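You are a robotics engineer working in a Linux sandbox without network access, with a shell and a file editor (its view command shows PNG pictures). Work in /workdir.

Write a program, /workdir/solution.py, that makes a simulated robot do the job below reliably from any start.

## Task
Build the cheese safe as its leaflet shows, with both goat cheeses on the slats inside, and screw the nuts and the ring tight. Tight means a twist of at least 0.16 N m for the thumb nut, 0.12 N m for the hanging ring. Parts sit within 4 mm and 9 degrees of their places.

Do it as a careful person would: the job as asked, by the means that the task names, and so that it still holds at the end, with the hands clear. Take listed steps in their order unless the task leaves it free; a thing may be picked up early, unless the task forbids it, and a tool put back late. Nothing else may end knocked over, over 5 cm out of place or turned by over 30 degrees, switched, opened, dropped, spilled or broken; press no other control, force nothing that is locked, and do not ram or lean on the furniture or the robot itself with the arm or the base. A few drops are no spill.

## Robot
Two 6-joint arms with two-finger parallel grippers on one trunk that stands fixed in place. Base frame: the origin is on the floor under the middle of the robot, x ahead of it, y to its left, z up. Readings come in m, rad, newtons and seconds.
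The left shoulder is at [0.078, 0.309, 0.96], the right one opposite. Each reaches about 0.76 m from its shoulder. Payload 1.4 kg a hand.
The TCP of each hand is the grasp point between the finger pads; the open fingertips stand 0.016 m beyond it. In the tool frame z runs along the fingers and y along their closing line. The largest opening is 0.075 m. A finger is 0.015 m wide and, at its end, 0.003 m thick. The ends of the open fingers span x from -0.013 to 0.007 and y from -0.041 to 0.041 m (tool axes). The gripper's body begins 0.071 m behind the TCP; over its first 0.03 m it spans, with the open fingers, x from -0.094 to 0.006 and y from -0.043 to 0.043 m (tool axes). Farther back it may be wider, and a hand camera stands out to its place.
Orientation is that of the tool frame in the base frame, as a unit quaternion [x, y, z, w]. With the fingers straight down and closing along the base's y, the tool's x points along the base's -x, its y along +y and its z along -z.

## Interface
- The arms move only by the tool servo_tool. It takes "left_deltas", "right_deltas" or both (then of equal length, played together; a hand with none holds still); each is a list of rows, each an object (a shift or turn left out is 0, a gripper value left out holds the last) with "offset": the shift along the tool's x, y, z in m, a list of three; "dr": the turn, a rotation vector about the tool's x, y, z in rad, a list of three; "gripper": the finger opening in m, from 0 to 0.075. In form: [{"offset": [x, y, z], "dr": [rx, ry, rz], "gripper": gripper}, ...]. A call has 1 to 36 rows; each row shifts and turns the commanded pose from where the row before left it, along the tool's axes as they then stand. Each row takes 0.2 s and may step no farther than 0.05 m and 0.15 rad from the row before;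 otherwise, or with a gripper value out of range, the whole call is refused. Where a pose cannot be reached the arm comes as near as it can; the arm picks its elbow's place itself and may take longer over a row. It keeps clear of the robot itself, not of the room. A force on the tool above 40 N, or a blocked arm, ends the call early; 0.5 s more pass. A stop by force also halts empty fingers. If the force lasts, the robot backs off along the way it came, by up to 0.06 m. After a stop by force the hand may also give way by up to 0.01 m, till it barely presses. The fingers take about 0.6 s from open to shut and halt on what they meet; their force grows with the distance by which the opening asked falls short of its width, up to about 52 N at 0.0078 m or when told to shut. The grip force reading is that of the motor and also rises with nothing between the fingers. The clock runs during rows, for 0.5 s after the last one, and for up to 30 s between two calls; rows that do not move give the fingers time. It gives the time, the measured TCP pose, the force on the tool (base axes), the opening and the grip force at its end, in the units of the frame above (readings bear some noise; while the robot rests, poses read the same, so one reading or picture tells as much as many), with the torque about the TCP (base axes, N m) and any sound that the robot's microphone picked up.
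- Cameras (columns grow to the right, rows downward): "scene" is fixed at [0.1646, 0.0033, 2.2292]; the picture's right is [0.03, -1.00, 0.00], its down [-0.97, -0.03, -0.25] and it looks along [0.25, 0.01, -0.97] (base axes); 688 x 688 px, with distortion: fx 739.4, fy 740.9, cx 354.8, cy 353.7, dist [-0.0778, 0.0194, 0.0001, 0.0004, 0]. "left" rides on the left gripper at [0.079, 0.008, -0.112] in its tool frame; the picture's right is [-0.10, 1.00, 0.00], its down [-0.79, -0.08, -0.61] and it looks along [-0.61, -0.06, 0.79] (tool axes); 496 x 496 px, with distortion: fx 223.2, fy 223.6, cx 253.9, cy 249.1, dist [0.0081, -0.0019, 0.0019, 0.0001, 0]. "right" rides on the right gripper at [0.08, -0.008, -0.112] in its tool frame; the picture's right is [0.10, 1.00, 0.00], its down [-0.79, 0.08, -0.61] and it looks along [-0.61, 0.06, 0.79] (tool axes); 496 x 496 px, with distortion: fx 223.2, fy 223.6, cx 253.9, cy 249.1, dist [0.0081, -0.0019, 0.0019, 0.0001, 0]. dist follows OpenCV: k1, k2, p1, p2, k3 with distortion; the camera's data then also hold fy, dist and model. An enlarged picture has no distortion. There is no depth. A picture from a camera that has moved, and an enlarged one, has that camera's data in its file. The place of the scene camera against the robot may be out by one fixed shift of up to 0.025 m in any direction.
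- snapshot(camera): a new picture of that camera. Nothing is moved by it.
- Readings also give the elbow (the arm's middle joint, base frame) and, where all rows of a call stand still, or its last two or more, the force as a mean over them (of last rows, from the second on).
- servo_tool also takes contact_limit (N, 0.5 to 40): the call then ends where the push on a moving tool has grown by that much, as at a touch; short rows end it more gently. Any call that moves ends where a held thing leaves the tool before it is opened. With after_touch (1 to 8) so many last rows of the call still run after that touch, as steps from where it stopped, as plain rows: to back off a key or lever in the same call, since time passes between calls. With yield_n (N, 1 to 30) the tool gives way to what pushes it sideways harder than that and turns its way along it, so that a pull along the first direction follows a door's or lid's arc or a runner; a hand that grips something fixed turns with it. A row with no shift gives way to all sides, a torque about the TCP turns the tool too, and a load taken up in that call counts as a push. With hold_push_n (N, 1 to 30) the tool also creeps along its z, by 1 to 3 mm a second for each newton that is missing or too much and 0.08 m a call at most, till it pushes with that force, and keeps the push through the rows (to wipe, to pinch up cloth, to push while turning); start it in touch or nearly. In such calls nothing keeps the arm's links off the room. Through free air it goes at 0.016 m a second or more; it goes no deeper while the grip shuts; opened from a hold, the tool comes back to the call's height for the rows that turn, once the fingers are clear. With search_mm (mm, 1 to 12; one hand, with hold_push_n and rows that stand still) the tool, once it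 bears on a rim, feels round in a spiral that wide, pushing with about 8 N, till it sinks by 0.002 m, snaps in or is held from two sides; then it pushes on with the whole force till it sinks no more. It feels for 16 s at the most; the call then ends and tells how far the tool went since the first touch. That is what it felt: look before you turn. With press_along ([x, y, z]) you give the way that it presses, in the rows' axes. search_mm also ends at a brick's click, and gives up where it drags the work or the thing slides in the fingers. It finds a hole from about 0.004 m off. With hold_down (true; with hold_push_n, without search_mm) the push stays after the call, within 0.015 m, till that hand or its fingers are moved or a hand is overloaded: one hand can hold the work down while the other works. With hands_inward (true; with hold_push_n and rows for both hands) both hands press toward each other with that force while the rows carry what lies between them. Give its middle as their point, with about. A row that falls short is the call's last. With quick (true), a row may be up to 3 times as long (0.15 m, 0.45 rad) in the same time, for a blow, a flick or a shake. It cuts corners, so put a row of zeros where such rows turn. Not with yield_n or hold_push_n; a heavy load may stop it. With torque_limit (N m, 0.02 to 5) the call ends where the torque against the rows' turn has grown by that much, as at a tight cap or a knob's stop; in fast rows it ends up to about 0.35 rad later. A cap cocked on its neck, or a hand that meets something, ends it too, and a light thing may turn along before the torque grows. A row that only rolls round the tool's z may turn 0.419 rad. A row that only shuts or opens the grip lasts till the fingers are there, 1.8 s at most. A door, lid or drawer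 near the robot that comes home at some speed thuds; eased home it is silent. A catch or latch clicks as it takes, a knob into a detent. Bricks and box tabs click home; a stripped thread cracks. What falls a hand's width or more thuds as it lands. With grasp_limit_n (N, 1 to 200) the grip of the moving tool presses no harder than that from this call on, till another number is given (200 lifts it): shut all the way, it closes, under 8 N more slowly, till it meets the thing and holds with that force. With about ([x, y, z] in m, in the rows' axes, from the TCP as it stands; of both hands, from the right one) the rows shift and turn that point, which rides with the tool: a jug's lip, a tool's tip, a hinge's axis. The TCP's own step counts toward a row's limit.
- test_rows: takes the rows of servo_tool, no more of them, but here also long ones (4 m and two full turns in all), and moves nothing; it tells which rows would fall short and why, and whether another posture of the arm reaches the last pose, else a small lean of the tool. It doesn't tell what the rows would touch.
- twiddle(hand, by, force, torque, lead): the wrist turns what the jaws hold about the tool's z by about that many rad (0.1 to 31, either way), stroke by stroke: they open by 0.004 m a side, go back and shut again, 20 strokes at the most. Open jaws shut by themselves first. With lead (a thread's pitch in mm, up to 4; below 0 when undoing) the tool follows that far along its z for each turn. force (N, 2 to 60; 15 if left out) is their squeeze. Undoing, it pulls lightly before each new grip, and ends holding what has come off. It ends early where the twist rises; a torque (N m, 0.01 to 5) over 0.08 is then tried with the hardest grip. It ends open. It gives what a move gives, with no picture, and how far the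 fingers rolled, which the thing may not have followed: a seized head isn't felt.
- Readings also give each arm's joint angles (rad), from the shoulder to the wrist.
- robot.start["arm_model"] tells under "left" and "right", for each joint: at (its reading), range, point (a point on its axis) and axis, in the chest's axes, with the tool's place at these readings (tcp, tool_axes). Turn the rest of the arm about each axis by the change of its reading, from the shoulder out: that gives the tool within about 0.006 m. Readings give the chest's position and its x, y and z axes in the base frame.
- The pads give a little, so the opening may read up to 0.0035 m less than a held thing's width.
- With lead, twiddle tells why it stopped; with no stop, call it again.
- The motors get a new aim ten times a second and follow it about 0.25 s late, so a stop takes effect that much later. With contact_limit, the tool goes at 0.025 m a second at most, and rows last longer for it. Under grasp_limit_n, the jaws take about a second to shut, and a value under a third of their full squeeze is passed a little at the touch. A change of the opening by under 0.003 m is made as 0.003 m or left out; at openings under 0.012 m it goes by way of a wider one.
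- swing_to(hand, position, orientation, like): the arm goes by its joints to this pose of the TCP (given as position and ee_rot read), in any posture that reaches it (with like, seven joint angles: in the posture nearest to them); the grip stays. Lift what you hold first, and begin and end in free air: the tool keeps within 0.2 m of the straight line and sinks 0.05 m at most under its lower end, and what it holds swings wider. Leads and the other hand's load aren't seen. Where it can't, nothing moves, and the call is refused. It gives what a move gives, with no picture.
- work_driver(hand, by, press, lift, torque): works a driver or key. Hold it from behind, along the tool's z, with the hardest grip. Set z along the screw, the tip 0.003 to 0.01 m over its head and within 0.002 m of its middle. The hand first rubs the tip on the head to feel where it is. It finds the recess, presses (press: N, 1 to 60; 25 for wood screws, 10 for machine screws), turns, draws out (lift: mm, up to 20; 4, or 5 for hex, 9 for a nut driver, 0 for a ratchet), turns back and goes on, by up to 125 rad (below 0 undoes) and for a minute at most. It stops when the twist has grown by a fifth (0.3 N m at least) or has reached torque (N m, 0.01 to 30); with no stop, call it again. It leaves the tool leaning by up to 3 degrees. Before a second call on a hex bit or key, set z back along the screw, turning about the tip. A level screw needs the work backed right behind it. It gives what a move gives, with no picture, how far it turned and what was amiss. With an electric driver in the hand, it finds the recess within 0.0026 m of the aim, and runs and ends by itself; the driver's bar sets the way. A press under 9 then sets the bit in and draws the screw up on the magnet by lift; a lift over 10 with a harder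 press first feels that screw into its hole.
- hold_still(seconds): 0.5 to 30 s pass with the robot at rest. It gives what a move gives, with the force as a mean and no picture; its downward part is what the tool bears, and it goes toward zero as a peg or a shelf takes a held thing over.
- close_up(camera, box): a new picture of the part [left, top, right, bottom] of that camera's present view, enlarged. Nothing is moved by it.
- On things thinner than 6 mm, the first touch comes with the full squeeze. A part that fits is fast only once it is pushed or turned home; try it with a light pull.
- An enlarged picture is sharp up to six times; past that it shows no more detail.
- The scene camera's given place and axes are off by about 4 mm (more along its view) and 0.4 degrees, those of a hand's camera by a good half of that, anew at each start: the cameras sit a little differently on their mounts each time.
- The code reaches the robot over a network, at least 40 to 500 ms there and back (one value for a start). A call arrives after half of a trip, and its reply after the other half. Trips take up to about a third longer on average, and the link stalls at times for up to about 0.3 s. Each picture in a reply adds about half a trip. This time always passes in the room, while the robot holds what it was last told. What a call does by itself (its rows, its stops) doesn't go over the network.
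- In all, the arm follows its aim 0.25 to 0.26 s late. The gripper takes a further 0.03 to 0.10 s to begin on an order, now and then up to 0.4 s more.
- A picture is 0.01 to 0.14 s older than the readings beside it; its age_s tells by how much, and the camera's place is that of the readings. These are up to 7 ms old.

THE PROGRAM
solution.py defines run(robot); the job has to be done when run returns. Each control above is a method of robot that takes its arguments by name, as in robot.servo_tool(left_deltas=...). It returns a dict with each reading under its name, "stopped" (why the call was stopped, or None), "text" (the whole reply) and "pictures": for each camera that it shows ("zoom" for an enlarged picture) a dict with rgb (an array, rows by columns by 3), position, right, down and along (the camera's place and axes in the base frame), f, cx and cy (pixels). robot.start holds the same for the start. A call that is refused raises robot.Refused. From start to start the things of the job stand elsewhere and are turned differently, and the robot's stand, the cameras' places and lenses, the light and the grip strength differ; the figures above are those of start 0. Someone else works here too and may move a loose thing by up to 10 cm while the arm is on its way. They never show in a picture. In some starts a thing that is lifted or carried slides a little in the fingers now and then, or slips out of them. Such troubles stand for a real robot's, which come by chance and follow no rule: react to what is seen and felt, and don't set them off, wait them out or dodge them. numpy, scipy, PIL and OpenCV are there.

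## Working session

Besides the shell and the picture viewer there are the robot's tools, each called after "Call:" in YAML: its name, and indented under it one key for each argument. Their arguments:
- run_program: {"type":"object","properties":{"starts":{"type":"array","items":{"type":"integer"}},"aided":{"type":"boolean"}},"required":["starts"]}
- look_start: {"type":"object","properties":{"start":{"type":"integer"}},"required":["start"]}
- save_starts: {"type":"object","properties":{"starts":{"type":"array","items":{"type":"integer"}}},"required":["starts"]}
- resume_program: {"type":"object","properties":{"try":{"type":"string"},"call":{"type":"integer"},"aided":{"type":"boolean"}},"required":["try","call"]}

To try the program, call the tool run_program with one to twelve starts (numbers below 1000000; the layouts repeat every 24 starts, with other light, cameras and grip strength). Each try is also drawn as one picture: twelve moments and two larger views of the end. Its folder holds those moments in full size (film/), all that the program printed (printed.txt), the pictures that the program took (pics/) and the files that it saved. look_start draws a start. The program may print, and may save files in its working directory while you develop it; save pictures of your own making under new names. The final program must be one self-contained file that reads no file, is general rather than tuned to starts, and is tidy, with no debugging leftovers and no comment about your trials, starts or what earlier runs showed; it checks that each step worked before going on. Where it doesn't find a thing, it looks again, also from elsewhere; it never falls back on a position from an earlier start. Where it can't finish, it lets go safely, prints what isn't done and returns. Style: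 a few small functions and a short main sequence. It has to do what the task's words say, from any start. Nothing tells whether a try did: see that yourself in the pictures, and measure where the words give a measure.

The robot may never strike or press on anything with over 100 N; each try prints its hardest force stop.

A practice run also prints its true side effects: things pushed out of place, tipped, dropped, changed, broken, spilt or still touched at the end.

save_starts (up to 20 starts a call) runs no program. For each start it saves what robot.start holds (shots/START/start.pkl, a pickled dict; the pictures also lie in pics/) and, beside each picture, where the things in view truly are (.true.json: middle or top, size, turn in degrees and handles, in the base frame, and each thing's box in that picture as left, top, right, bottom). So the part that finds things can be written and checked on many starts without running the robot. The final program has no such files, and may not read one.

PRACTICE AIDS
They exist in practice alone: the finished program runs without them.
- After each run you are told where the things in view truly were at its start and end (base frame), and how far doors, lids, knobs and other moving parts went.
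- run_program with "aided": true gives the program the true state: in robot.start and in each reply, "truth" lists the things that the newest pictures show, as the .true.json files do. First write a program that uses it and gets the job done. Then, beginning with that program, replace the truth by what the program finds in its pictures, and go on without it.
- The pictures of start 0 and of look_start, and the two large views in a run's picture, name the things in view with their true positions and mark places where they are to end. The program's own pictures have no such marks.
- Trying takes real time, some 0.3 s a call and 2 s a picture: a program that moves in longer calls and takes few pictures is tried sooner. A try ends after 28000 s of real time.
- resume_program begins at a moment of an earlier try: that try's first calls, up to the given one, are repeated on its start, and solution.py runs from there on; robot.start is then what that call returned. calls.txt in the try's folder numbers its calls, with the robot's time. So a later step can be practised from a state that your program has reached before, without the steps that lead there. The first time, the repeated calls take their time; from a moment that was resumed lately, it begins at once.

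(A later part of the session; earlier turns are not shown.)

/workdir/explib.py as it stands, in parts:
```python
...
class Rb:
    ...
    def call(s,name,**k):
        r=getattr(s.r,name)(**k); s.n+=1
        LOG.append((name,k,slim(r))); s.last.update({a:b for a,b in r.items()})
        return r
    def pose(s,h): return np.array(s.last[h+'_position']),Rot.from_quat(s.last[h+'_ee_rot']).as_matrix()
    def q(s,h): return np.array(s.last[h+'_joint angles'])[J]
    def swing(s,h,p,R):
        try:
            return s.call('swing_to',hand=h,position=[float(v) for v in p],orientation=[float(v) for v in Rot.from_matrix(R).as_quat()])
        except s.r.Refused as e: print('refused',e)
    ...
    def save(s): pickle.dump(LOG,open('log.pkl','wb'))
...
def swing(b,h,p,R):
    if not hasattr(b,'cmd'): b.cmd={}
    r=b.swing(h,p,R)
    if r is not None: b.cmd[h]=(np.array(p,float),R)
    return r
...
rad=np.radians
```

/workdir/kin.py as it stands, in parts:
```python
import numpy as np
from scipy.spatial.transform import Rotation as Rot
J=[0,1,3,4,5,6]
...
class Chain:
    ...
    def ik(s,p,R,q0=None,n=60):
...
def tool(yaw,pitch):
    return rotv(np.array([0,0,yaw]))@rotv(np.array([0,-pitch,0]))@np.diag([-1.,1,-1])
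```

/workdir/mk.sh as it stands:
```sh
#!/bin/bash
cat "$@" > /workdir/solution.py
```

View /workdir/tmp/a.png

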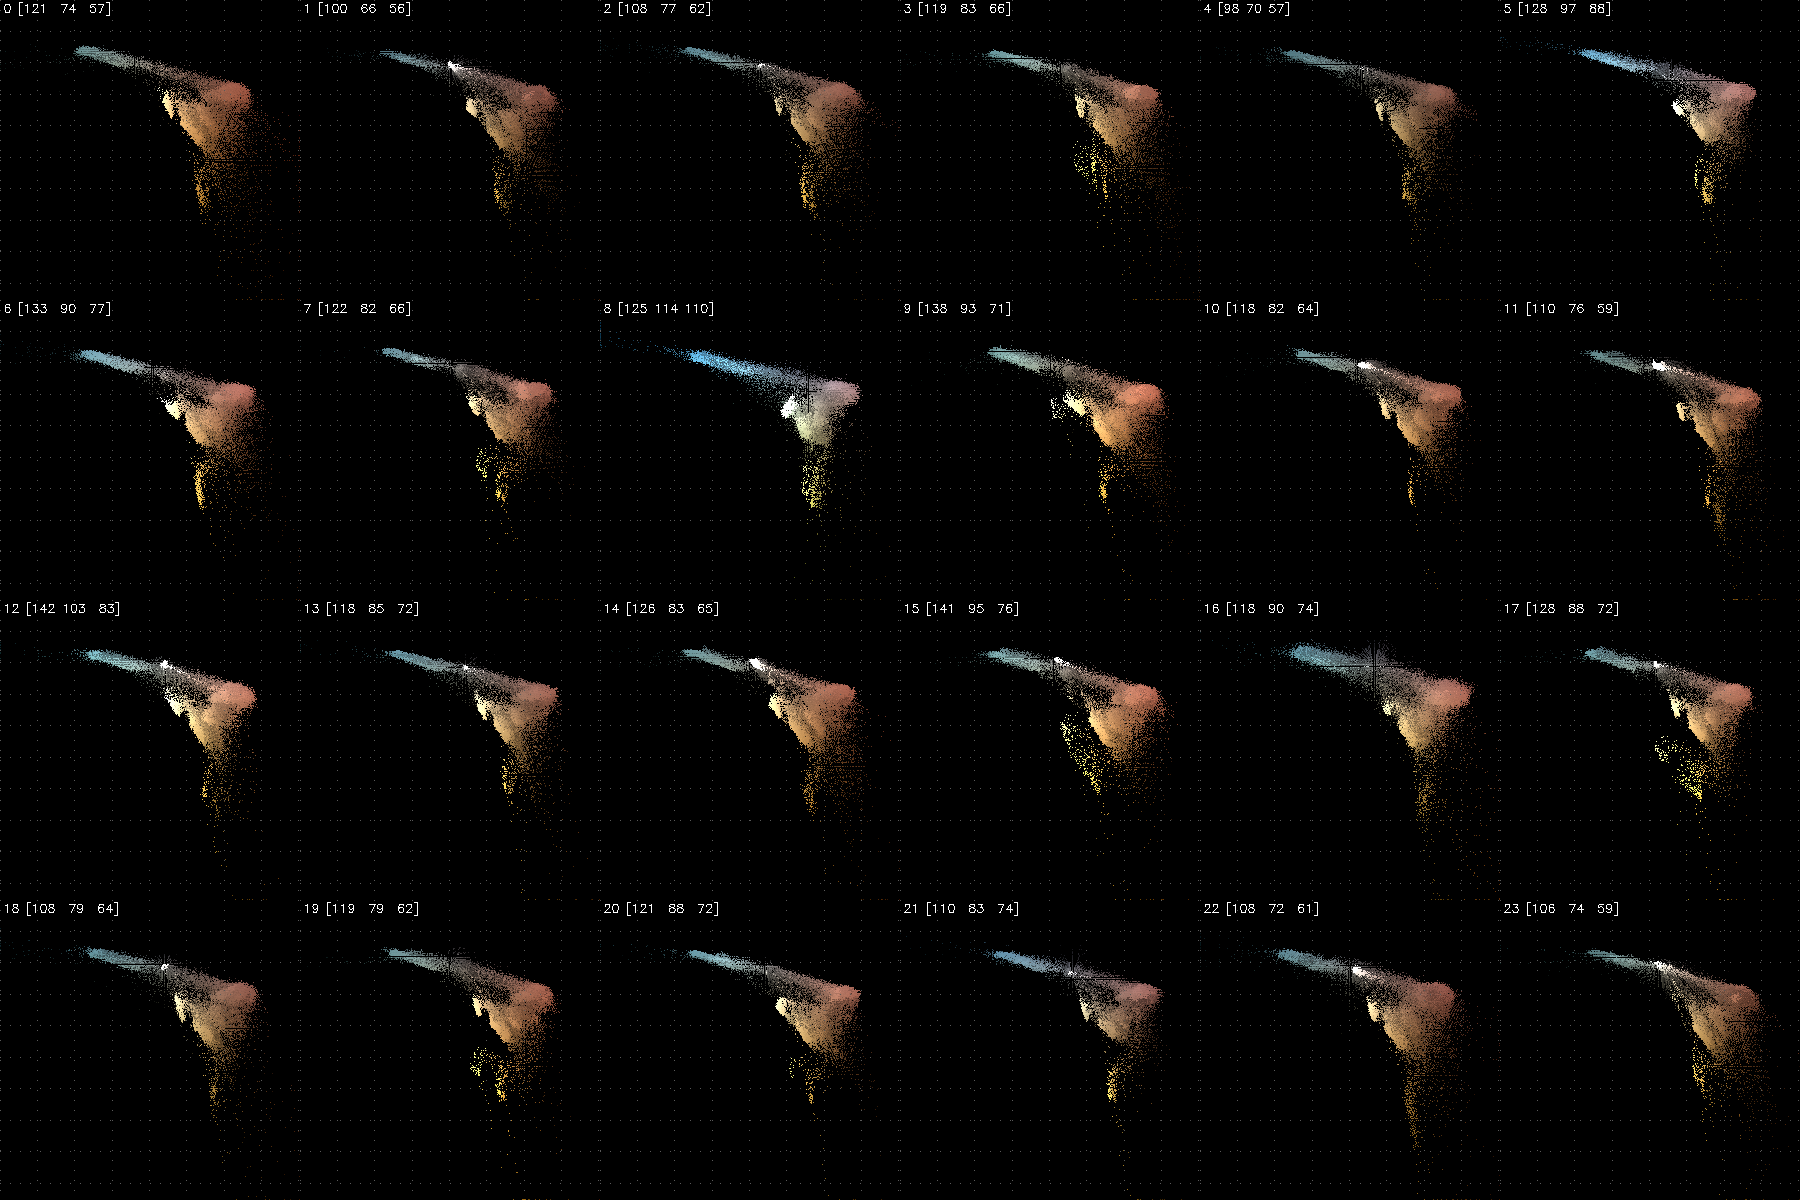

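```bash
cd /workdir; mkdir -p src; cat > src/a_geom.py <<'E'
"""Builds the cheese safe: slats, cheeses, posts, panels, roof, thumb nuts and hanging ring.

Every part has a small solid model. The models are fitted to the edges in the pictures, which gives
the true places of the parts and of the hands; grasps and ways are checked against the same models.
Lengths are in m, angles in rad, poses are 4 x 4 matrices in the robot's base frame.
"""
import itertools
from types import SimpleNamespace

import cv2
import numpy as np
from scipy.spatial.transform import Rotation

MM, DEG = 1e-3, np.pi / 180
EX, EY, EZ = np.eye(3)
TABLE_Z = 0.74


class Failed(Exception):
    """A step did not work."""


# ---------------------------------------------------------------- poses

def vec(*values):
    return np.array(values, float)


def unit(v):
    return v / np.maximum(np.linalg.norm(v, axis=-1, keepdims=True), 1e-12)


def wrap(angle, period=2 * np.pi):
    return (angle + period / 2) % period - period / 2


def rotation(v):
    return cv2.Rodrigues(np.array(v, float))[0]


def rotvec(R):
    return cv2.Rodrigues(np.array(R, float))[0].ravel()


def pose(p=(0, 0, 0), R=None):
    T = np.eye(4)
    T[:3, 3] = p
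    if R is not None:
        T[:3, :3] = R
    return T


def turn(v, about=(0, 0, 0)):
    R = rotation(v)
    return pose(about - R @ about, R)


def flat(x, y, yaw=0.0, z=TABLE_Z):
    return pose((x, y, z), rotation(yaw * EZ))


def inverse(T):
    return pose(-T[:3, :3].T @ T[:3, 3], T[:3, :3].T)


def carry(T, points):
    return np.asarray(points) @ T[:3, :3].T + T[:3, 3]


def shifted(T, shift):
    return pose(T[:3, 3] + shift, T[:3, :3])


def yaw_of(T):
    return np.arctan2(T[1, 0] - T[0, 1], T[0, 0] + T[1, 1])


def tilt_of(T):
    return np.arccos(np.clip(T[2, 2], -1, 1))


def difference(A, B):
    """Shift and turn from pose A to pose B, in A's axes."""
    D = inverse(A) @ B
    return np.r_[D[:3, 3], rotvec(D[:3, :3])]


def nudged(T, step):
    return T @ pose(step[:3], rotation(step[3:]))


def between(A, B, share):
    return nudged(A, share * difference(A, B))


def spread(shift_mm, turn_deg):
    return np.r_[np.ones(3) * shift_mm * MM, np.ones(3) * turn_deg * DEG]


class Frame:
    """A pose that may ride on another one."""

    def __init__(self, T, parent=None):
        self.local, self.parent = T, parent

    @property
    def T(self):
        return self.parent.T @ self.local if self.parent else self.local

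    @property
    def p(self):
        return self.T[:3, 3]

    def put(self, T, parent=None):
        self.local, self.parent = inverse(parent.T) @ T if parent else T, parent

    def rides_on(self, frame):
        return self is frame or bool(self.parent and self.parent.rides_on(frame))


E
cat > src/b_shapes.py <<'E'
# ---------------------------------------------------------------- shapes of the parts

TABLE, BLUE, WOOD, BRASS, CREAM, DARK, OTHER = range(7)
SIGNS = (-1, 1)
CORNERS = [vec(x, y, 0) for x, y in ((1, 1), (-1, 1), (-1, -1), (1, -1))]


class Shape:
    """Convex solids, and points on the edges and outlines that a camera can find."""

    def __init__(self):
        self.blocks, self.drums, self.marks = [], [], []

    def block(self, corners, planes, colour):
        self.blocks.append((np.array(corners), np.array(planes), colour))

    def box(self, low, high, colour, edges=True):
        low, high = np.minimum(low, high) * MM, np.maximum(low, high) * MM
        planes = np.c_[np.r_[np.eye(3), -np.eye(3)], np.r_[high, -low]]
        self.block(list(itertools.product(*zip(low, high))), planes, colour)
        if edges:
            (x0, y0, z0), (x1, y1, z1) = low / MM, high / MM
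            self.prism([(x0, y0), (x1, y0), (x1, y1), (x0, y1)], z0, z1)

    def prism(self, outline, z0, z1):
        for a, b in zip(outline, outline[1:] + outline[:1]):
            self.line((*a, z0), (*b, z0))
            self.line((*a, z1), (*b, z1))
            self.line((*a, z0), (*a, z1))

    def line(self, a, b, radius=0.0):
        a, b = vec(*a), vec(*b)
        length = np.linalg.norm(b - a)
        count = int(round(np.sqrt(length) * 1.3)) if length > 4.5 else 0
        for share in (np.arange(count) + 0.75) / (count + 0.5):
            self.mark(a + share * (b - a), unit(b - a), radius)

    def circle(self, middle, size, radius=0.0, axes=(EX, EY)):
        for angle in np.linspace(0, 2 * np.pi, 8 * int(np.ceil(np.sqrt(size) * 0.9)), endpoint=False):
            c, s = np.cos(angle), np.sin(angle)
            self.mark(middle + size * (c * axes[0] + s * axes[1]), c * axes[1] - s * axes[0], radius)

    def mark(self, point, direction, radius):
        """A point on an edge, or with a radius on the axis of a round bar, whose two outlines count."""
        self.marks += [np.r_[point * MM, direction, side * radius * MM] for side in (SIGNS if radius else (0,))]

    def drum(self, x, y, radius, z0, z1, colour, rims=True):
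        self.drums.append((vec(x, y, radius, z0, z1) * MM, colour))
        self.line((x, y, z0), (x, y, z1), radius)
        for z in (z0, z1) if rims else ():
            self.circle(vec(x, y, z), radius)

    def done(self):
        self.marks = np.array(self.marks).reshape(-1, 7)
        spans = [corners for corners, _, _ in self.blocks]
        spans += [[(x - r, y - r, z0), (x + r, y + r, z1)] for (x, y, r, z0, z1), _ in self.drums]
        self.low, self.high = np.vstack(spans).min(0), np.vstack(spans).max(0)
        self.middle, self.reach = (self.low + self.high) / 2, np.linalg.norm(self.high - self.low) / 2
        return self

    def cast(self, origin, rays):
        """How far each ray runs till it meets the shape, and the colour there."""
        depth, colours = np.full(len(rays), np.inf), np.full(len(rays), OTHER)
        spans = [(block_span(planes, origin, rays), colour) for _, planes, colour in self.blocks]
        spans += [(drum_span(size, origin, rays), colour) for size, colour in self.drums]
        for (enter, leave), colour in spans:
            hit = (enter < leave) & (enter > 0) & (enter < depth)
            depth[hit], colours[hit] = enter[hit], colour
        return depth, colours


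def block_span(planes, origin, rays):
    slope = planes[:, :3] @ rays.T
    run = (planes[:, 3] - planes[:, :3] @ origin)[:, None] / np.where(slope == 0, 1e-12, slope)
    return np.where(slope < 0, run, -np.inf).max(0), np.where(slope >= 0, run, np.inf).min(0)


def drum_span(size, origin, rays):
    x, y, radius, z0, z1 = size
    off = origin[:2] - (x, y)
    a, b = np.maximum((rays[:, :2] ** 2).sum(1), 1e-12), rays[:, :2] @ off
    half = np.sqrt(np.maximum(b * b - a * (off @ off - radius ** 2), 0))
    caps = (vec(z0, z1) - origin[2])[:, None] / np.where(rays[:, 2] == 0, 1e-12, rays[:, 2])
    return np.maximum((-b - half) / a, caps.min(0)), np.minimum((-b + half) / a, caps.max(0))


def base_shape(g):
    s = Shape()
    s.box((-g.half, -g.half, 0), (g.half, g.half, g.deck), WOOD)
    for x, y, _ in CORNERS:
        s.drum(x * g.rod, y * g.rod, g.rod_r, g.deck, g.tip - 2, OTHER, rims=False)
        s.mark(vec(x * g.rod, y * g.rod, g.tip - 2), EX, 0)
        s.marks.pop()
        s.box((x * g.br_in, y * g.br_end, g.deck), (x * g.br_out, y * g.br_out, g.br_top), OTHER, edges=False)
        s.box((x * g.br_end, y * g.br_in, g.deck), (x * g.br_out, y * g.br_out, g.br_top), OTHER, edges=False)
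        bracket = [(g.br_out, g.br_out), (g.br_end, g.br_out), (g.br_end, g.br_in), (g.br_in, g.br_in), (g.br_in, g.br_end), (g.br_out, g.br_end)]
        s.prism([(x * a, y * b) for a, b in bracket], g.deck, g.br_top)
    for side in SIGNS:
        near, far = side * (g.bear - g.bear_w), side * (g.bear + g.bear_w)
        s.box((near, -g.bear_l, g.deck), (far, g.bear_l, g.notch), WOOD)
        ends = [-g.bear_l] + [k * g.pitch + d * g.notch_w for k in (-1.5, -0.5, 0.5, 1.5) for d in SIGNS] + [g.bear_l]
        for y0, y1 in zip(ends[::2], ends[1::2]):
            s.box((near + side * g.inset, y0, g.notch), (far - side * g.inset, y1, g.tooth), WOOD)
    return s.done()


def post_shape(g):
    s = Shape()
    s.box((-13, -13, 0), (13, 13, 100), BLUE, edges=False)
    w, d, b = g.groove_w, g.groove_d, g.bore
    outline = [(-13, -13), (13, -13), (13, -w), (d, -w), (d, w), (13, w), (13, 13), (w, 13), (w, d), (-w, d), (-w, 13), (-13, 13)]
    s.prism(outline, 0, 100)
    s.prism([(-b, -b), (b, -b), (b, b), (-b, b)], 0, 100)
    return s.done()


def panel_shape(g):
    s = Shape()
    for side in SIGNS:
        s.box((side * g.stile, -3, 0), (side * 69.5, 3, 99), WOOD, edges=False)
        s.box((-g.stile, -3, 49.5 + side * g.rail), (g.stile, 3, 49.5 + side * 49.5), WOOD, edges=False)
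        for other in SIGNS:
            s.line((side * g.stile, other * 3, 49.5 - g.rail), (side * g.stile, other * 3, 49.5 + g.rail))
            s.line((-g.stile, other * 3, 49.5 + side * g.rail), (g.stile, other * 3, 49.5 + side * g.rail))
    s.prism([(-69.5, -3), (69.5, -3), (69.5, 3), (-69.5, 3)], 0, 99)
    return s.done()


def roof_shape(g):
    s = Shape()
    s.box((-g.roof_h, -g.roof_h, 0), (g.roof_h, g.roof_h, g.roof_t), BLUE)
    s.drum(0, 0, g.knob_r, g.roof_t, g.knob, BLUE, rims=False)
    s.circle(vec(0, 0, g.knob), g.knob_r - 0.5)
    s.drum(0, 0, 3, g.knob, 36, OTHER, rims=False)
    for corner in CORNERS:
        for z in (0, g.roof_t):
            s.circle(corner * g.rod + z * EZ, g.hole)
    return s.done()


def ring_shape(g):
    s = Shape()
    s.drum(0, 0, g.collar_r, 0, g.collar, DARK)
    s.circle(vec(0, 0, g.eye_z), g.eye, g.wire, (EX, EZ))
    for angle in np.arange(16) * np.pi / 8:
        middle = vec(g.eye * np.cos(angle), 0, g.eye_z + g.eye * np.sin(angle))
        s.box(middle - 2.2, middle + 2.2, DARK, edges=False)
    return s.done()


def slat_shape(g):
    s = Shape()
    s.box((-58, -6, 0), (58, 6, 12), WOOD)
    return s.done()


def cheese_shape(g):
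    s = Shape()
    s.drum(0, 0, g.cheese_r, 0, g.cheese_h, CREAM)
    return s.done()


def nut_shape(g):
    s = Shape()
    s.drum(0, 0, g.nut_r, g.nut_0, g.nut_h, BRASS)
    s.circle(vec(0, 0, g.nut_h), g.nut_hole)
    return s.done()


def rack_shape(g):
    s = Shape()
    s.box((-45, -92, 0), (45, 92, 4), WOOD, edges=False)
    for side in SIGNS:
        s.box((side * 25, -92, 4), (side * 45, 92, 24), WOOD, edges=False)
    return s.done()


G = SimpleNamespace(half=98, deck=12, rod=78, rod_r=3, tip=138, br_in=92, br_out=94, br_end=69, br_top=20, bear=42, bear_w=5, bear_l=64,
                    notch=18, tooth=22, pitch=34, notch_w=7, inset=0.5, groove_w=4, groove_d=7, bore=4, stile=54.5, rail=34.5, roof_h=98, roof_t=10,
                    knob_r=18, knob=29, hole=4.2, collar_r=13, collar=11, eye=15, eye_z=27, wire=2.7, cheese_r=28, cheese_h=34, nut_r=11.7, nut_0=0,
                    nut_h=14, nut_hole=3.4)
BUILD = dict(base=base_shape, post=post_shape, panel=panel_shape, roof=roof_shape, ring=ring_shape, slat=slat_shape, cheese=cheese_shape,
             nut=nut_shape, rack=rack_shape)
SHAPES = {kind: build(G) for kind, build in BUILD.items()}


def hand_shape(gap):
    """The gripper in its tool frame."""
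    s = Shape()
    for side in SIGNS:
        inner = gap / MM / 2
        corners = [vec(x, side * (inner + y), z) * MM for x, y, z in
                   ((7, 0, 16), (-7, 0, 16), (7, 3, 16), (-7, 3, 16), (7, 0, -66), (-82, 0, -66), (7, 31, -66), (-82, 31, -66))]
        hull = ConvexHull(corners).equations * (1, 1, 1, -1)
        s.block(corners, np.unique(hull.round(5), axis=0), DARK)
    s.box((-94, -50, -90), (8, 50, -64), DARK, edges=False)
    s.drum(-44, 0, 32, -190, -90, DARK, rims=False)
    return s.done()


class Body(Frame):
    """A part, or a piece of the robot, at its present place."""

    def __init__(self, kind, T, parent=None, shape=None):
        super().__init__(T, parent)
        self.kind, self.shape, self.fitted = kind, shape or SHAPES[kind], False


E
sed -i 's/^from scipy.spatial.transform import Rotation/from scipy.spatial import ConvexHull\nfrom scipy.spatial.transform import Rotation/' src/a_geom.py
cat > src/c_vision.py <<'E'
# ---------------------------------------------------------------- pictures

# Log red/green, log blue/green and log brightness against the table's colour: middles and spreads.
COLOUR_MIDDLE = np.array([(0, 0, -0.05), (-0.68, 0.25, 0.05), (-0.11, -0.24, 0.25), (-0.1, -0.7, 0.2), (-0.28, -0.07, 0.8),
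                          (-0.31, 0.16, -0.65), (-0.33, 0.17, 0.6)])
COLOUR_SPREAD = np.array([(0.08, 0.06, 0.3), (0.15, 0.1, 0.45), (0.11, 0.08, 0.45), (0.16, 0.2, 0.6), (0.06, 0.07, 0.3),
                          (0.11, 0.1, 0.45), (0.07, 0.07, 0.5)])


class View:
    """A picture and its camera, which rides on a frame (a hand, or the scene camera's correction)."""

    def __init__(self, picture, frame, mount, white=None):
        self.rgb, self.frame, self.mount, self.white = picture["rgb"], frame, mount, white
        self.focal = vec(picture["f"], picture.get("fy", picture["f"]))
        self.centre, self.dist = vec(picture["cx"], picture["cy"]), picture.get("dist")
        self.size = self.rgb.shape[0]
        self.smooth = cv2.GaussianBlur(self.rgb.astype(np.float32), (0, 0), 0.7)

    @property
    def T(self):
        return self.frame.T @ self.mount

    def project(self, points):
        local = carry(inverse(self.T), points)
        x, y = np.moveaxis(local[..., :2] / np.maximum(local[..., 2:], 1e-3), -1, 0)
        if self.dist is not None:
            k1, k2, p1, p2, _ = self.dist
            r2 = np.minimum(x * x + y * y, 4.0)
            gain = 1 + k1 * r2 + k2 * r2 * r2
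            x, y = x * gain + 2 * p1 * x * y + p2 * (r2 + 2 * x * x), y * gain + p1 * (r2 + 2 * y * y) + 2 * p2 * x * y
        return np.stack([x, y], -1) * self.focal + self.centre

    def rays(self, pixels):
        xy = (np.reshape(pixels, (-1, 2)) - self.centre) / self.focal
        if self.dist is not None and len(xy):
            xy = cv2.undistortPoints(xy[:, None], np.eye(3), np.array(self.dist, float))[:, 0]
        return unit(np.c_[xy, np.ones(len(xy))] @ self.T[:3, :3].T)

    def inside(self, pixels, margin=0):
        return ((pixels > margin) & (pixels < self.size - 1 - margin)).all(-1)

    def sample(self, pixels):
        return cv2.remap(self.smooth, pixels.astype(np.float32), None, cv2.INTER_LINEAR, borderMode=cv2.BORDER_REPLICATE)

    def colours(self, rgb):
        """For each pixel, how much it looks like each of the known colours."""
        r, g, b = np.moveaxis(np.log(rgb + 2.0) - self.white, -1, 0)
        seen = np.stack([r - g, b - g, (r + g + b) / 3], -1).astype(np.float32)
        far = (((seen[..., None, :] - COLOUR_MIDDLE) / COLOUR_SPREAD) ** 2).sum(-1)
        like = (1 + far / 8) ** -4
        return like / like.sum(-1, keepdims=True)


def camera_pose(picture):
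    R = np.array([picture["right"], picture["down"], picture["along"]]).T
    return pose(picture["position"], Rotation.from_matrix(R).as_matrix())


def cast(bodies, origin, rays):
    """Depth, colour and number of the body that each ray meets first; the table's number is -1."""
    depth = np.where(rays[:, 2] < -1e-3, (TABLE_Z - origin[2]) / np.minimum(rays[:, 2], -1e-3), np.inf)
    colours, owners = np.where(np.isfinite(depth), TABLE, OTHER), np.full(len(rays), -1)
    for number, body in enumerate(bodies):
        T = body.T
        way = carry(T, body.shape.middle) - origin
        near = np.flatnonzero(way @ way - np.maximum(rays @ way, 0) ** 2 < body.shape.reach ** 2)
        if len(near):
            run, colour = body.shape.cast(carry(inverse(T), origin), rays[near] @ T[:3, :3])
            first = run < depth[near]
            depth[near[first]], colours[near[first]], owners[near[first]] = run[first], colour[first], number
    return depth, colours, owners


def render(view, bodies, step):
    """Pixels on a grid, with the depth, colour and body that the models put there."""
    pixels = np.stack(np.meshgrid(*[np.arange(step / 2, view.size - 1, step)] * 2), -1)
    return (pixels, *(a.reshape(pixels.shape[:2]) for a in cast(bodies, view.T[:3, 3], view.rays(pixels))))


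def outline(view, body, marks):
    """Places and directions of a body's edge marks, as this camera sees them."""
    T = body.T
    points, directions = carry(T, marks[:, :3]), marks[:, 3:6] @ T[:3, :3].T
    return points + marks[:, 6:] * unit(np.cross(directions, points - view.T[:3, 3])), directions


def visible_marks(view, body, bodies):
    """The marks of a body that nothing hides, with their pixels, normals and the colours on either side."""
    origin = view.T[:3, 3]
    points, directions = outline(view, body, body.shape.marks)
    pixels = view.project(points)
    along = view.project(points + MM * directions) - pixels
    run = np.linalg.norm(points - origin, axis=1)
    keep = view.inside(pixels, 4) & ((points - origin) @ view.T[:3, 2] > 0.03)
    keep &= np.linalg.norm(along, axis=1) > 0.25 * MM * view.focal[0] / run
    numbers, pixels, normals = np.flatnonzero(keep), pixels[keep], unit(along[keep]) @ [[0, 1], [-1, 0]]
    aside = max(1.5, view.focal[0] / 500) * normals
    rays = np.r_[unit(points[keep] - origin), view.rays(np.r_[pixels - aside, pixels + aside])]
    depth, colours, owners = (a.reshape(3, -1) for a in cast(bodies, origin, rays))
    slack = 1.2 * MM + np.abs(body.shape.marks[numbers, 6]) * 0.7
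    robot = np.array([b.kind == "robot" for b in bodies] + [False])
    keep = (depth[0] > run[keep] - slack) & ~(robot[owners] & (depth < run[keep] + 0.01)).any(0)
    return numbers[keep], pixels[keep], normals[keep], colours[1:, keep].T


def find_edges(view, pixels, normals, sides, reach):
    """For each expected edge: how far along its normal the picture has it, and how clearly."""
    steps = np.arange(-int(reach) - 3, int(reach) + 4.0)
    line = pixels[:, None] + steps[:, None] * normals[:, None]
    along = (normals @ [[0, 1], [-1, 0]])[:, None] * 1.5
    rgb = (view.sample(line - along) + view.sample(line) + view.sample(line + along)) / 3
    slope = np.linalg.norm(rgb[:, 2:] - rgb[:, :-2], axis=-1)
    contrast = slope[:, 1:-1] / (rgb[:, 2:-2].mean(-1) + 25)
    like, rows = view.colours(rgb), np.arange(len(pixels))
    first, second = like[rows, :, sides[:, 0]], like[rows, :, sides[:, 1]]
    first_drop, second_rise = first[:, :-4] - first[:, 4:], second[:, 4:] - second[:, :-4]
    fits = np.where((sides[:, :1] == sides[:, 1:]), 0.35 * (first[:, :-4] + first[:, 4:]),
                    0.1 + np.maximum(first_drop, second_rise) * 0.6 + np.minimum(first_drop, second_rise) * 0.3)
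    fits = np.where((sides == OTHER).any(1)[:, None], np.maximum(fits, 0.5), fits)
    peak = (slope[:, 1:-1] >= slope[:, :-2]) & (slope[:, 1:-1] > slope[:, 2:])
    clear = peak * np.maximum(fits, 0) * contrast ** 2 / (contrast ** 2 + 0.12 ** 2)
    best = (clear * np.exp(-0.6 * (steps[2:-2] / reach) ** 2)).argmax(1)
    before, top, after = (slope[rows, best + k] for k in range(3))
    return steps[best + 2] + np.clip(0.5 * (before - after) / np.minimum(before - 2 * top + after, -1e-6), -0.5, 0.5), clear[rows, best]


def match(view, body, bodies, reach_mm):
    """Pairs a body's visible edges with edges in the picture."""
    numbers, pixels, normals, sides = visible_marks(view, body, bodies)
    if len(numbers) < 4:
        return None
    scale = view.focal[0] * MM / max(np.linalg.norm(carry(body.T, body.shape.middle) - view.T[:3, 3]), 0.1)
    reach = np.clip(reach_mm * scale, 2, 40)
    offsets, clear = find_edges(view, pixels, normals, sides, reach)
    return SimpleNamespace(view=view, body=body, numbers=numbers, normals=normals, found=pixels + offsets[:, None] * normals,
                           clear=clear, reach=reach, noise=np.hypot(1.0, 0.35 * scale), scale=scale)


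def misfit(pair):
    points, _ = outline(pair.view, pair.body, pair.body.shape.marks[pair.numbers])
    return points, ((pair.view.project(points) - pair.found) * pair.normals).sum(1)


def normal_equations(pairs, frames):
    size = 6 * len(frames)
    H, b = np.zeros((size, size)), np.zeros(size)
    for pair in pairs:
        points, error = misfit(pair)
        camera = pair.view.T
        local = carry(inverse(camera), points)
        across = pair.normals * pair.view.focal / local[:, 2:]
        slope = np.c_[across, -(across * local[:, :2]).sum(1) / local[:, 2]] @ camera[:3, :3].T
        J = np.zeros((len(points), size))
        for k, frame in enumerate(frames):
            sign, T = int(pair.body.rides_on(frame)) - int(pair.view.frame.rides_on(frame)), frame.T
            if sign:
                J[:, 6 * k:6 * k + 6] = sign * np.c_[slope @ T[:3, :3], np.cross(points - T[:3, 3], slope) @ T[:3, :3]]
        weight = pair.clear / (1 + (error / (0.3 * pair.reach)) ** 2) ** 2 / pair.noise ** 2
        H, b = H + J.T @ (J * weight[:, None]), b + J.T @ (weight * error)
    return H, b


def fit(views, targets, bodies, free, reaches=(6, 3, 1.5, 1), expected=None):
    """Moves the free frames (frame: spread) till the targets' edges lie on the pictures' edges."""
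    frames = list(free)
    expected = [(expected or {}).get(frame, frame.local) for frame in frames]
    prior = np.concatenate([free[frame] for frame in frames]) ** -2.0
    for reach in reaches:
        pairs = [pair for view in views for body in targets if (pair := match(view, body, bodies, reach))]
        for _ in range(4):
            H, b = normal_equations(pairs, frames)
            drift = np.concatenate([difference(T, frame.local) for T, frame in zip(expected, frames)])
            step = -np.linalg.solve(H + np.diag(prior), b + prior * drift)
            for frame, part in zip(frames, step.reshape(-1, 6)):
                frame.local = nudged(frame.local, part)
    doubt = np.sqrt(np.diag(np.linalg.inv(H + np.diag(prior)))).reshape(-1, 6)
    return SimpleNamespace(pairs=pairs, doubt=dict(zip(frames, doubt)))


def agreement(pairs, body=None):
    """The share of the expected edges that was found in place, and their number."""
    good = [np.minimum(pair.clear / 0.25, 1) * (np.abs(misfit(pair)[1]) < max(1.0, 0.6 * pair.scale))
            for pair in pairs if body in (None, pair.body)]
    return (np.concatenate(good).mean(), sum(map(len, good))) if good else (0.0, 0)


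E
cat > dev.py <<'E'
import json, pickle, glob, sys, os, time
exec(''.join(open(f).read() for f in sorted(glob.glob('/workdir/src/[a-y]_*.py'))))
from PIL import Image
np.set_printoptions(precision=4,suppress=True,linewidth=160)
def loadpic(path):
    p=json.load(open(path.replace('.png','.json')))
    for k in ['position','right','down','along']: p[k]=np.array(p[k])
    p['rgb']=np.array(Image.open(path).convert('RGB'))
    return p
def truth_bodies(things):
    out=[]
    for t in things:
        k={'grooved post':'post','gauze panel':'panel','oak slat':'slat','small goat cheese':'cheese','cheese safe roof':'roof','thumb nut':'nut'}.get(t['name'])
        if k: out.append(Body(k,flat(*t['centre'][:2],t['yaw']*DEG+(np.pi/2 if k=='slat' else 0),t['foot_top_z'][0])))
    return out
def overlay(view,bodies,pairs=None,k=1,allb=None):
    im=cv2.resize(np.ascontiguousarray(view.rgb),None,fx=k,fy=k,interpolation=cv2.INTER_CUBIC)
    def px(u): return tuple(int(v) for v in ((u+0.5)*k-0.5)*16)
    for b in bodies:
        if b.kind=='robot' or not len(b.shape.marks): continue
        n,pix,nor,s=visible_marks(view,b,allb or bodies)
        for u,nn in zip(pix,nor):
            t=np.array([nn[1],-nn[0]])*2/k
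            cv2.line(im,px(u-t),px(u+t),(0,255,0),1,cv2.LINE_AA,4)
    for p in pairs or []:
        if p.view is not view: continue
        e=misfit(p)[1]
        for u,c,ee in zip(p.found,p.clear,e):
            if c>0.15 and abs(ee)>1: cv2.circle(im,px(u),16,(255,0,255),-1,cv2.LINE_AA,4)
    return im
def sheet(ims,path,cols,size):
    rows=(len(ims)+cols-1)//cols; W=np.zeros((rows*size,cols*size,3),np.uint8)
    for i,im in enumerate(ims):
        k=size/max(im.shape[:2]); im=cv2.resize(im,None,fx=k,fy=k,interpolation=cv2.INTER_AREA)[:size,:size]
        W[(i//cols)*size:(i//cols)*size+im.shape[0],(i%cols)*size:(i%cols)*size+im.shape[1]]=im
    Image.fromarray(W).save(path)
E
cat > e4.py <<'E'
def run(robot):
    b=Rb(robot); rng=np.random.default_rng(0)
    swing(b,'left',[0.22,0.55,1.0],tool(rad(60),0)); swing(b,'right',[0.22,-0.55,1.0],tool(rad(-60),0))
    b.call('snapshot',camera='scene')
    for bx in ([90,210,320,440],[290,210,520,440],[420,210,650,440],[320,255,435,370]): b.call('close_up',camera='scene',box=bx)
    for h,s in (('right',-1),('left',1)):
        n=0; sh=np.array([0.06,0.3*s])
        while n<22:
            p=np.array([rng.uniform(0.40,0.62),s*rng.uniform(-0.05,0.35),rng.uniform(0.91,0.98)])
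            az=np.arctan2(*(p[:2]-sh)[::-1]); R=tool(az+rad(rng.uniform(-70,70)),rad(rng.uniform(-10,40)))
            q,e=b.ch[h].ik(p,R,b.q(h))
            if e>1e-4 or (p+R@[0.08,0,-0.112])[2]<0.93: continue
            if n==0: swing(b,h,p,R)
            else: line(b,h,p,R,step=0.04)
            b.call('snapshot',camera=h); n+=1
            if n%4==0:
                for d in ([0,0.004,0],[0,-0.008,0]):
                    line(b,h,b.cmd[h][0]+d); b.call('snapshot',camera=h)
        swing(b,h,[0.22,0.55*s,1.0],tool(rad(60*s),0))
    b.save()
E
./mk.sh kin.py explib.py e4.py
```

```text
(no output)
```

Call:
run_program:
  starts: [0]

```text
start 0: the program ran to its end; ended at 194 s after 137 calls; force stops 0; side effects: none; picture: runs/007_start0/film.png
truly, at the start (base frame, m): grooved post middle [0.51, -0.37, 0.79], turned -33.0 degrees; gauze panel middle [0.67, -0.245, 0.793], turned 0.0 degrees; oak slat middle [0.539, 0.501, 0.746], turned 73.0 degrees; grooved post middle [0.504, -0.221, 0.79], turned 21.0 degrees; gauze panel middle [0.67, -0.295, 0.793], turned 0.0 degrees; oak slat middle [0.429, 0.35, 0.746], turned -65.0 degrees; grooved post middle [0.792, -0.421, 0.79], turned -42.0 degrees; gauze panel middle [0.67, -0.345, 0.793], turned 0.0 degrees; oak slat middle [0.46, 0.291, 0.746], turned -92.0 degrees; grooved post middle [0.525, -0.469, 0.79], turned -130.0 degrees; gauze panel middle [0.67, -0.395, 0.793], turned 0.0 degrees; oak slat middle [0.452, 0.261, 0.746], turned -89.0 degrees; small goat cheese middle [0.45, 0.192, 0.757], turned -99.0 degrees; small goat cheese middle [0.459, -0.006, 0.757], turned 61.0 degrees; cheese safe roof middle [0.695, 0.301, 0.758], turned 111.0 degrees; thumb nut middle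 [0.518, 0.098, 0.747], turned -15.0 degrees
truly, at the end (base frame, m): grooved post middle [0.51, -0.37, 0.79], turned -33.0 degrees; gauze panel middle [0.67, -0.245, 0.793], turned 0.0 degrees; oak slat middle [0.539, 0.501, 0.746], turned 73.0 degrees; grooved post middle [0.504, -0.221, 0.79], turned 21.0 degrees; gauze panel middle [0.67, -0.295, 0.793], turned 0.0 degrees; oak slat middle [0.429, 0.35, 0.746], turned -65.0 degrees; grooved post middle [0.792, -0.421, 0.79], turned -42.0 degrees; gauze panel middle [0.67, -0.345, 0.793], turned 0.0 degrees; oak slat middle [0.46, 0.291, 0.746], turned -92.0 degrees; grooved post middle [0.525, -0.469, 0.79], turned -130.0 degrees; gauze panel middle [0.67, -0.395, 0.793], turned 0.0 degrees; oak slat middle [0.452, 0.261, 0.746], turned -89.0 degrees; small goat cheese middle [0.45, 0.192, 0.757], turned -99.0 degrees; small goat cheese middle [0.459, -0.006, 0.757], turned 61.0 degrees; cheese safe roof middle [0.695, 0.301, 0.758], turned 111.0 degrees; thumb nut middle [0.518, 0.098, 0.747], turned -15.0 degrees
```

```bash
cd /workdir; cat > tmp/t1.py <<'E'
exec(open('/workdir/dev.py').read())
things=json.load(open('shots/0/pics/000_scene.true.json'))['things']
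B=truth_bodies(things)
base=Body('base',flat(0.6225,-0.053)); B+=[base,Body('rack',flat(0.67,-0.32))]
fs=sorted(glob.glob('runs/007_start0/pics/*.png'))[3:8]; print(fs)
scene=Frame(pose((0.6,0,0.74))); m0=inverse(scene.T)
V=[]
for f in fs:
    p=loadpic(f); V.append(View(p,scene,m0@camera_pose(p),np.log(vec(121,74,57)+2)))
scene.local=shifted(scene.local,(0.004,-0.017,0))
for v in V:
    px,d,c,o=render(v,B,6); v.white=np.median(np.log(v.sample(px)[c==TABLE]+2),0)
t=time.time()
r=fit(V[1:],[b for b in B if b.kind in('slat','cheese','roof','panel','nut')],B,{scene:spread(20,0.5)},(8,4,2,1))
print(time.time()-t,difference(pose((0.6,0,0.74)),scene.T),agreement(r.pairs),r.doubt[scene])
r=fit(V[1:],[base],B,{base:spread(vec(10,10,0.01),vec(0.01,0.01,3))},(8,4,2,1)); print(base.p,yaw_of(base.T),agreement(r.pairs))
sheet([overlay(v,B,r.pairs) for v in V[1:]],'tmp/a.png',2,688)
E
python3 tmp/t1.py
```

```text
['runs/007_start0/pics/003_scene.png', 'runs/007_start0/pics/004_zoom.png', 'runs/007_start0/pics/005_zoom.png', 'runs/007_start0/pics/006_zoom.png', 'runs/007_start0/pics/007_zoom.png']
0.19848251342773438 [ 0.0045 -0.0151 -0.007  -0.0028  0.0032 -0.0077] (np.float64(0.6705876688001557), 1634) [0.0001 0.0001 0.0003 0.0012 0.0019 0.0004]
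[ 0.6223 -0.0506  0.74  ] -0.0011214404755317139 (np.float64(0.6924228178517063), 1568)
```

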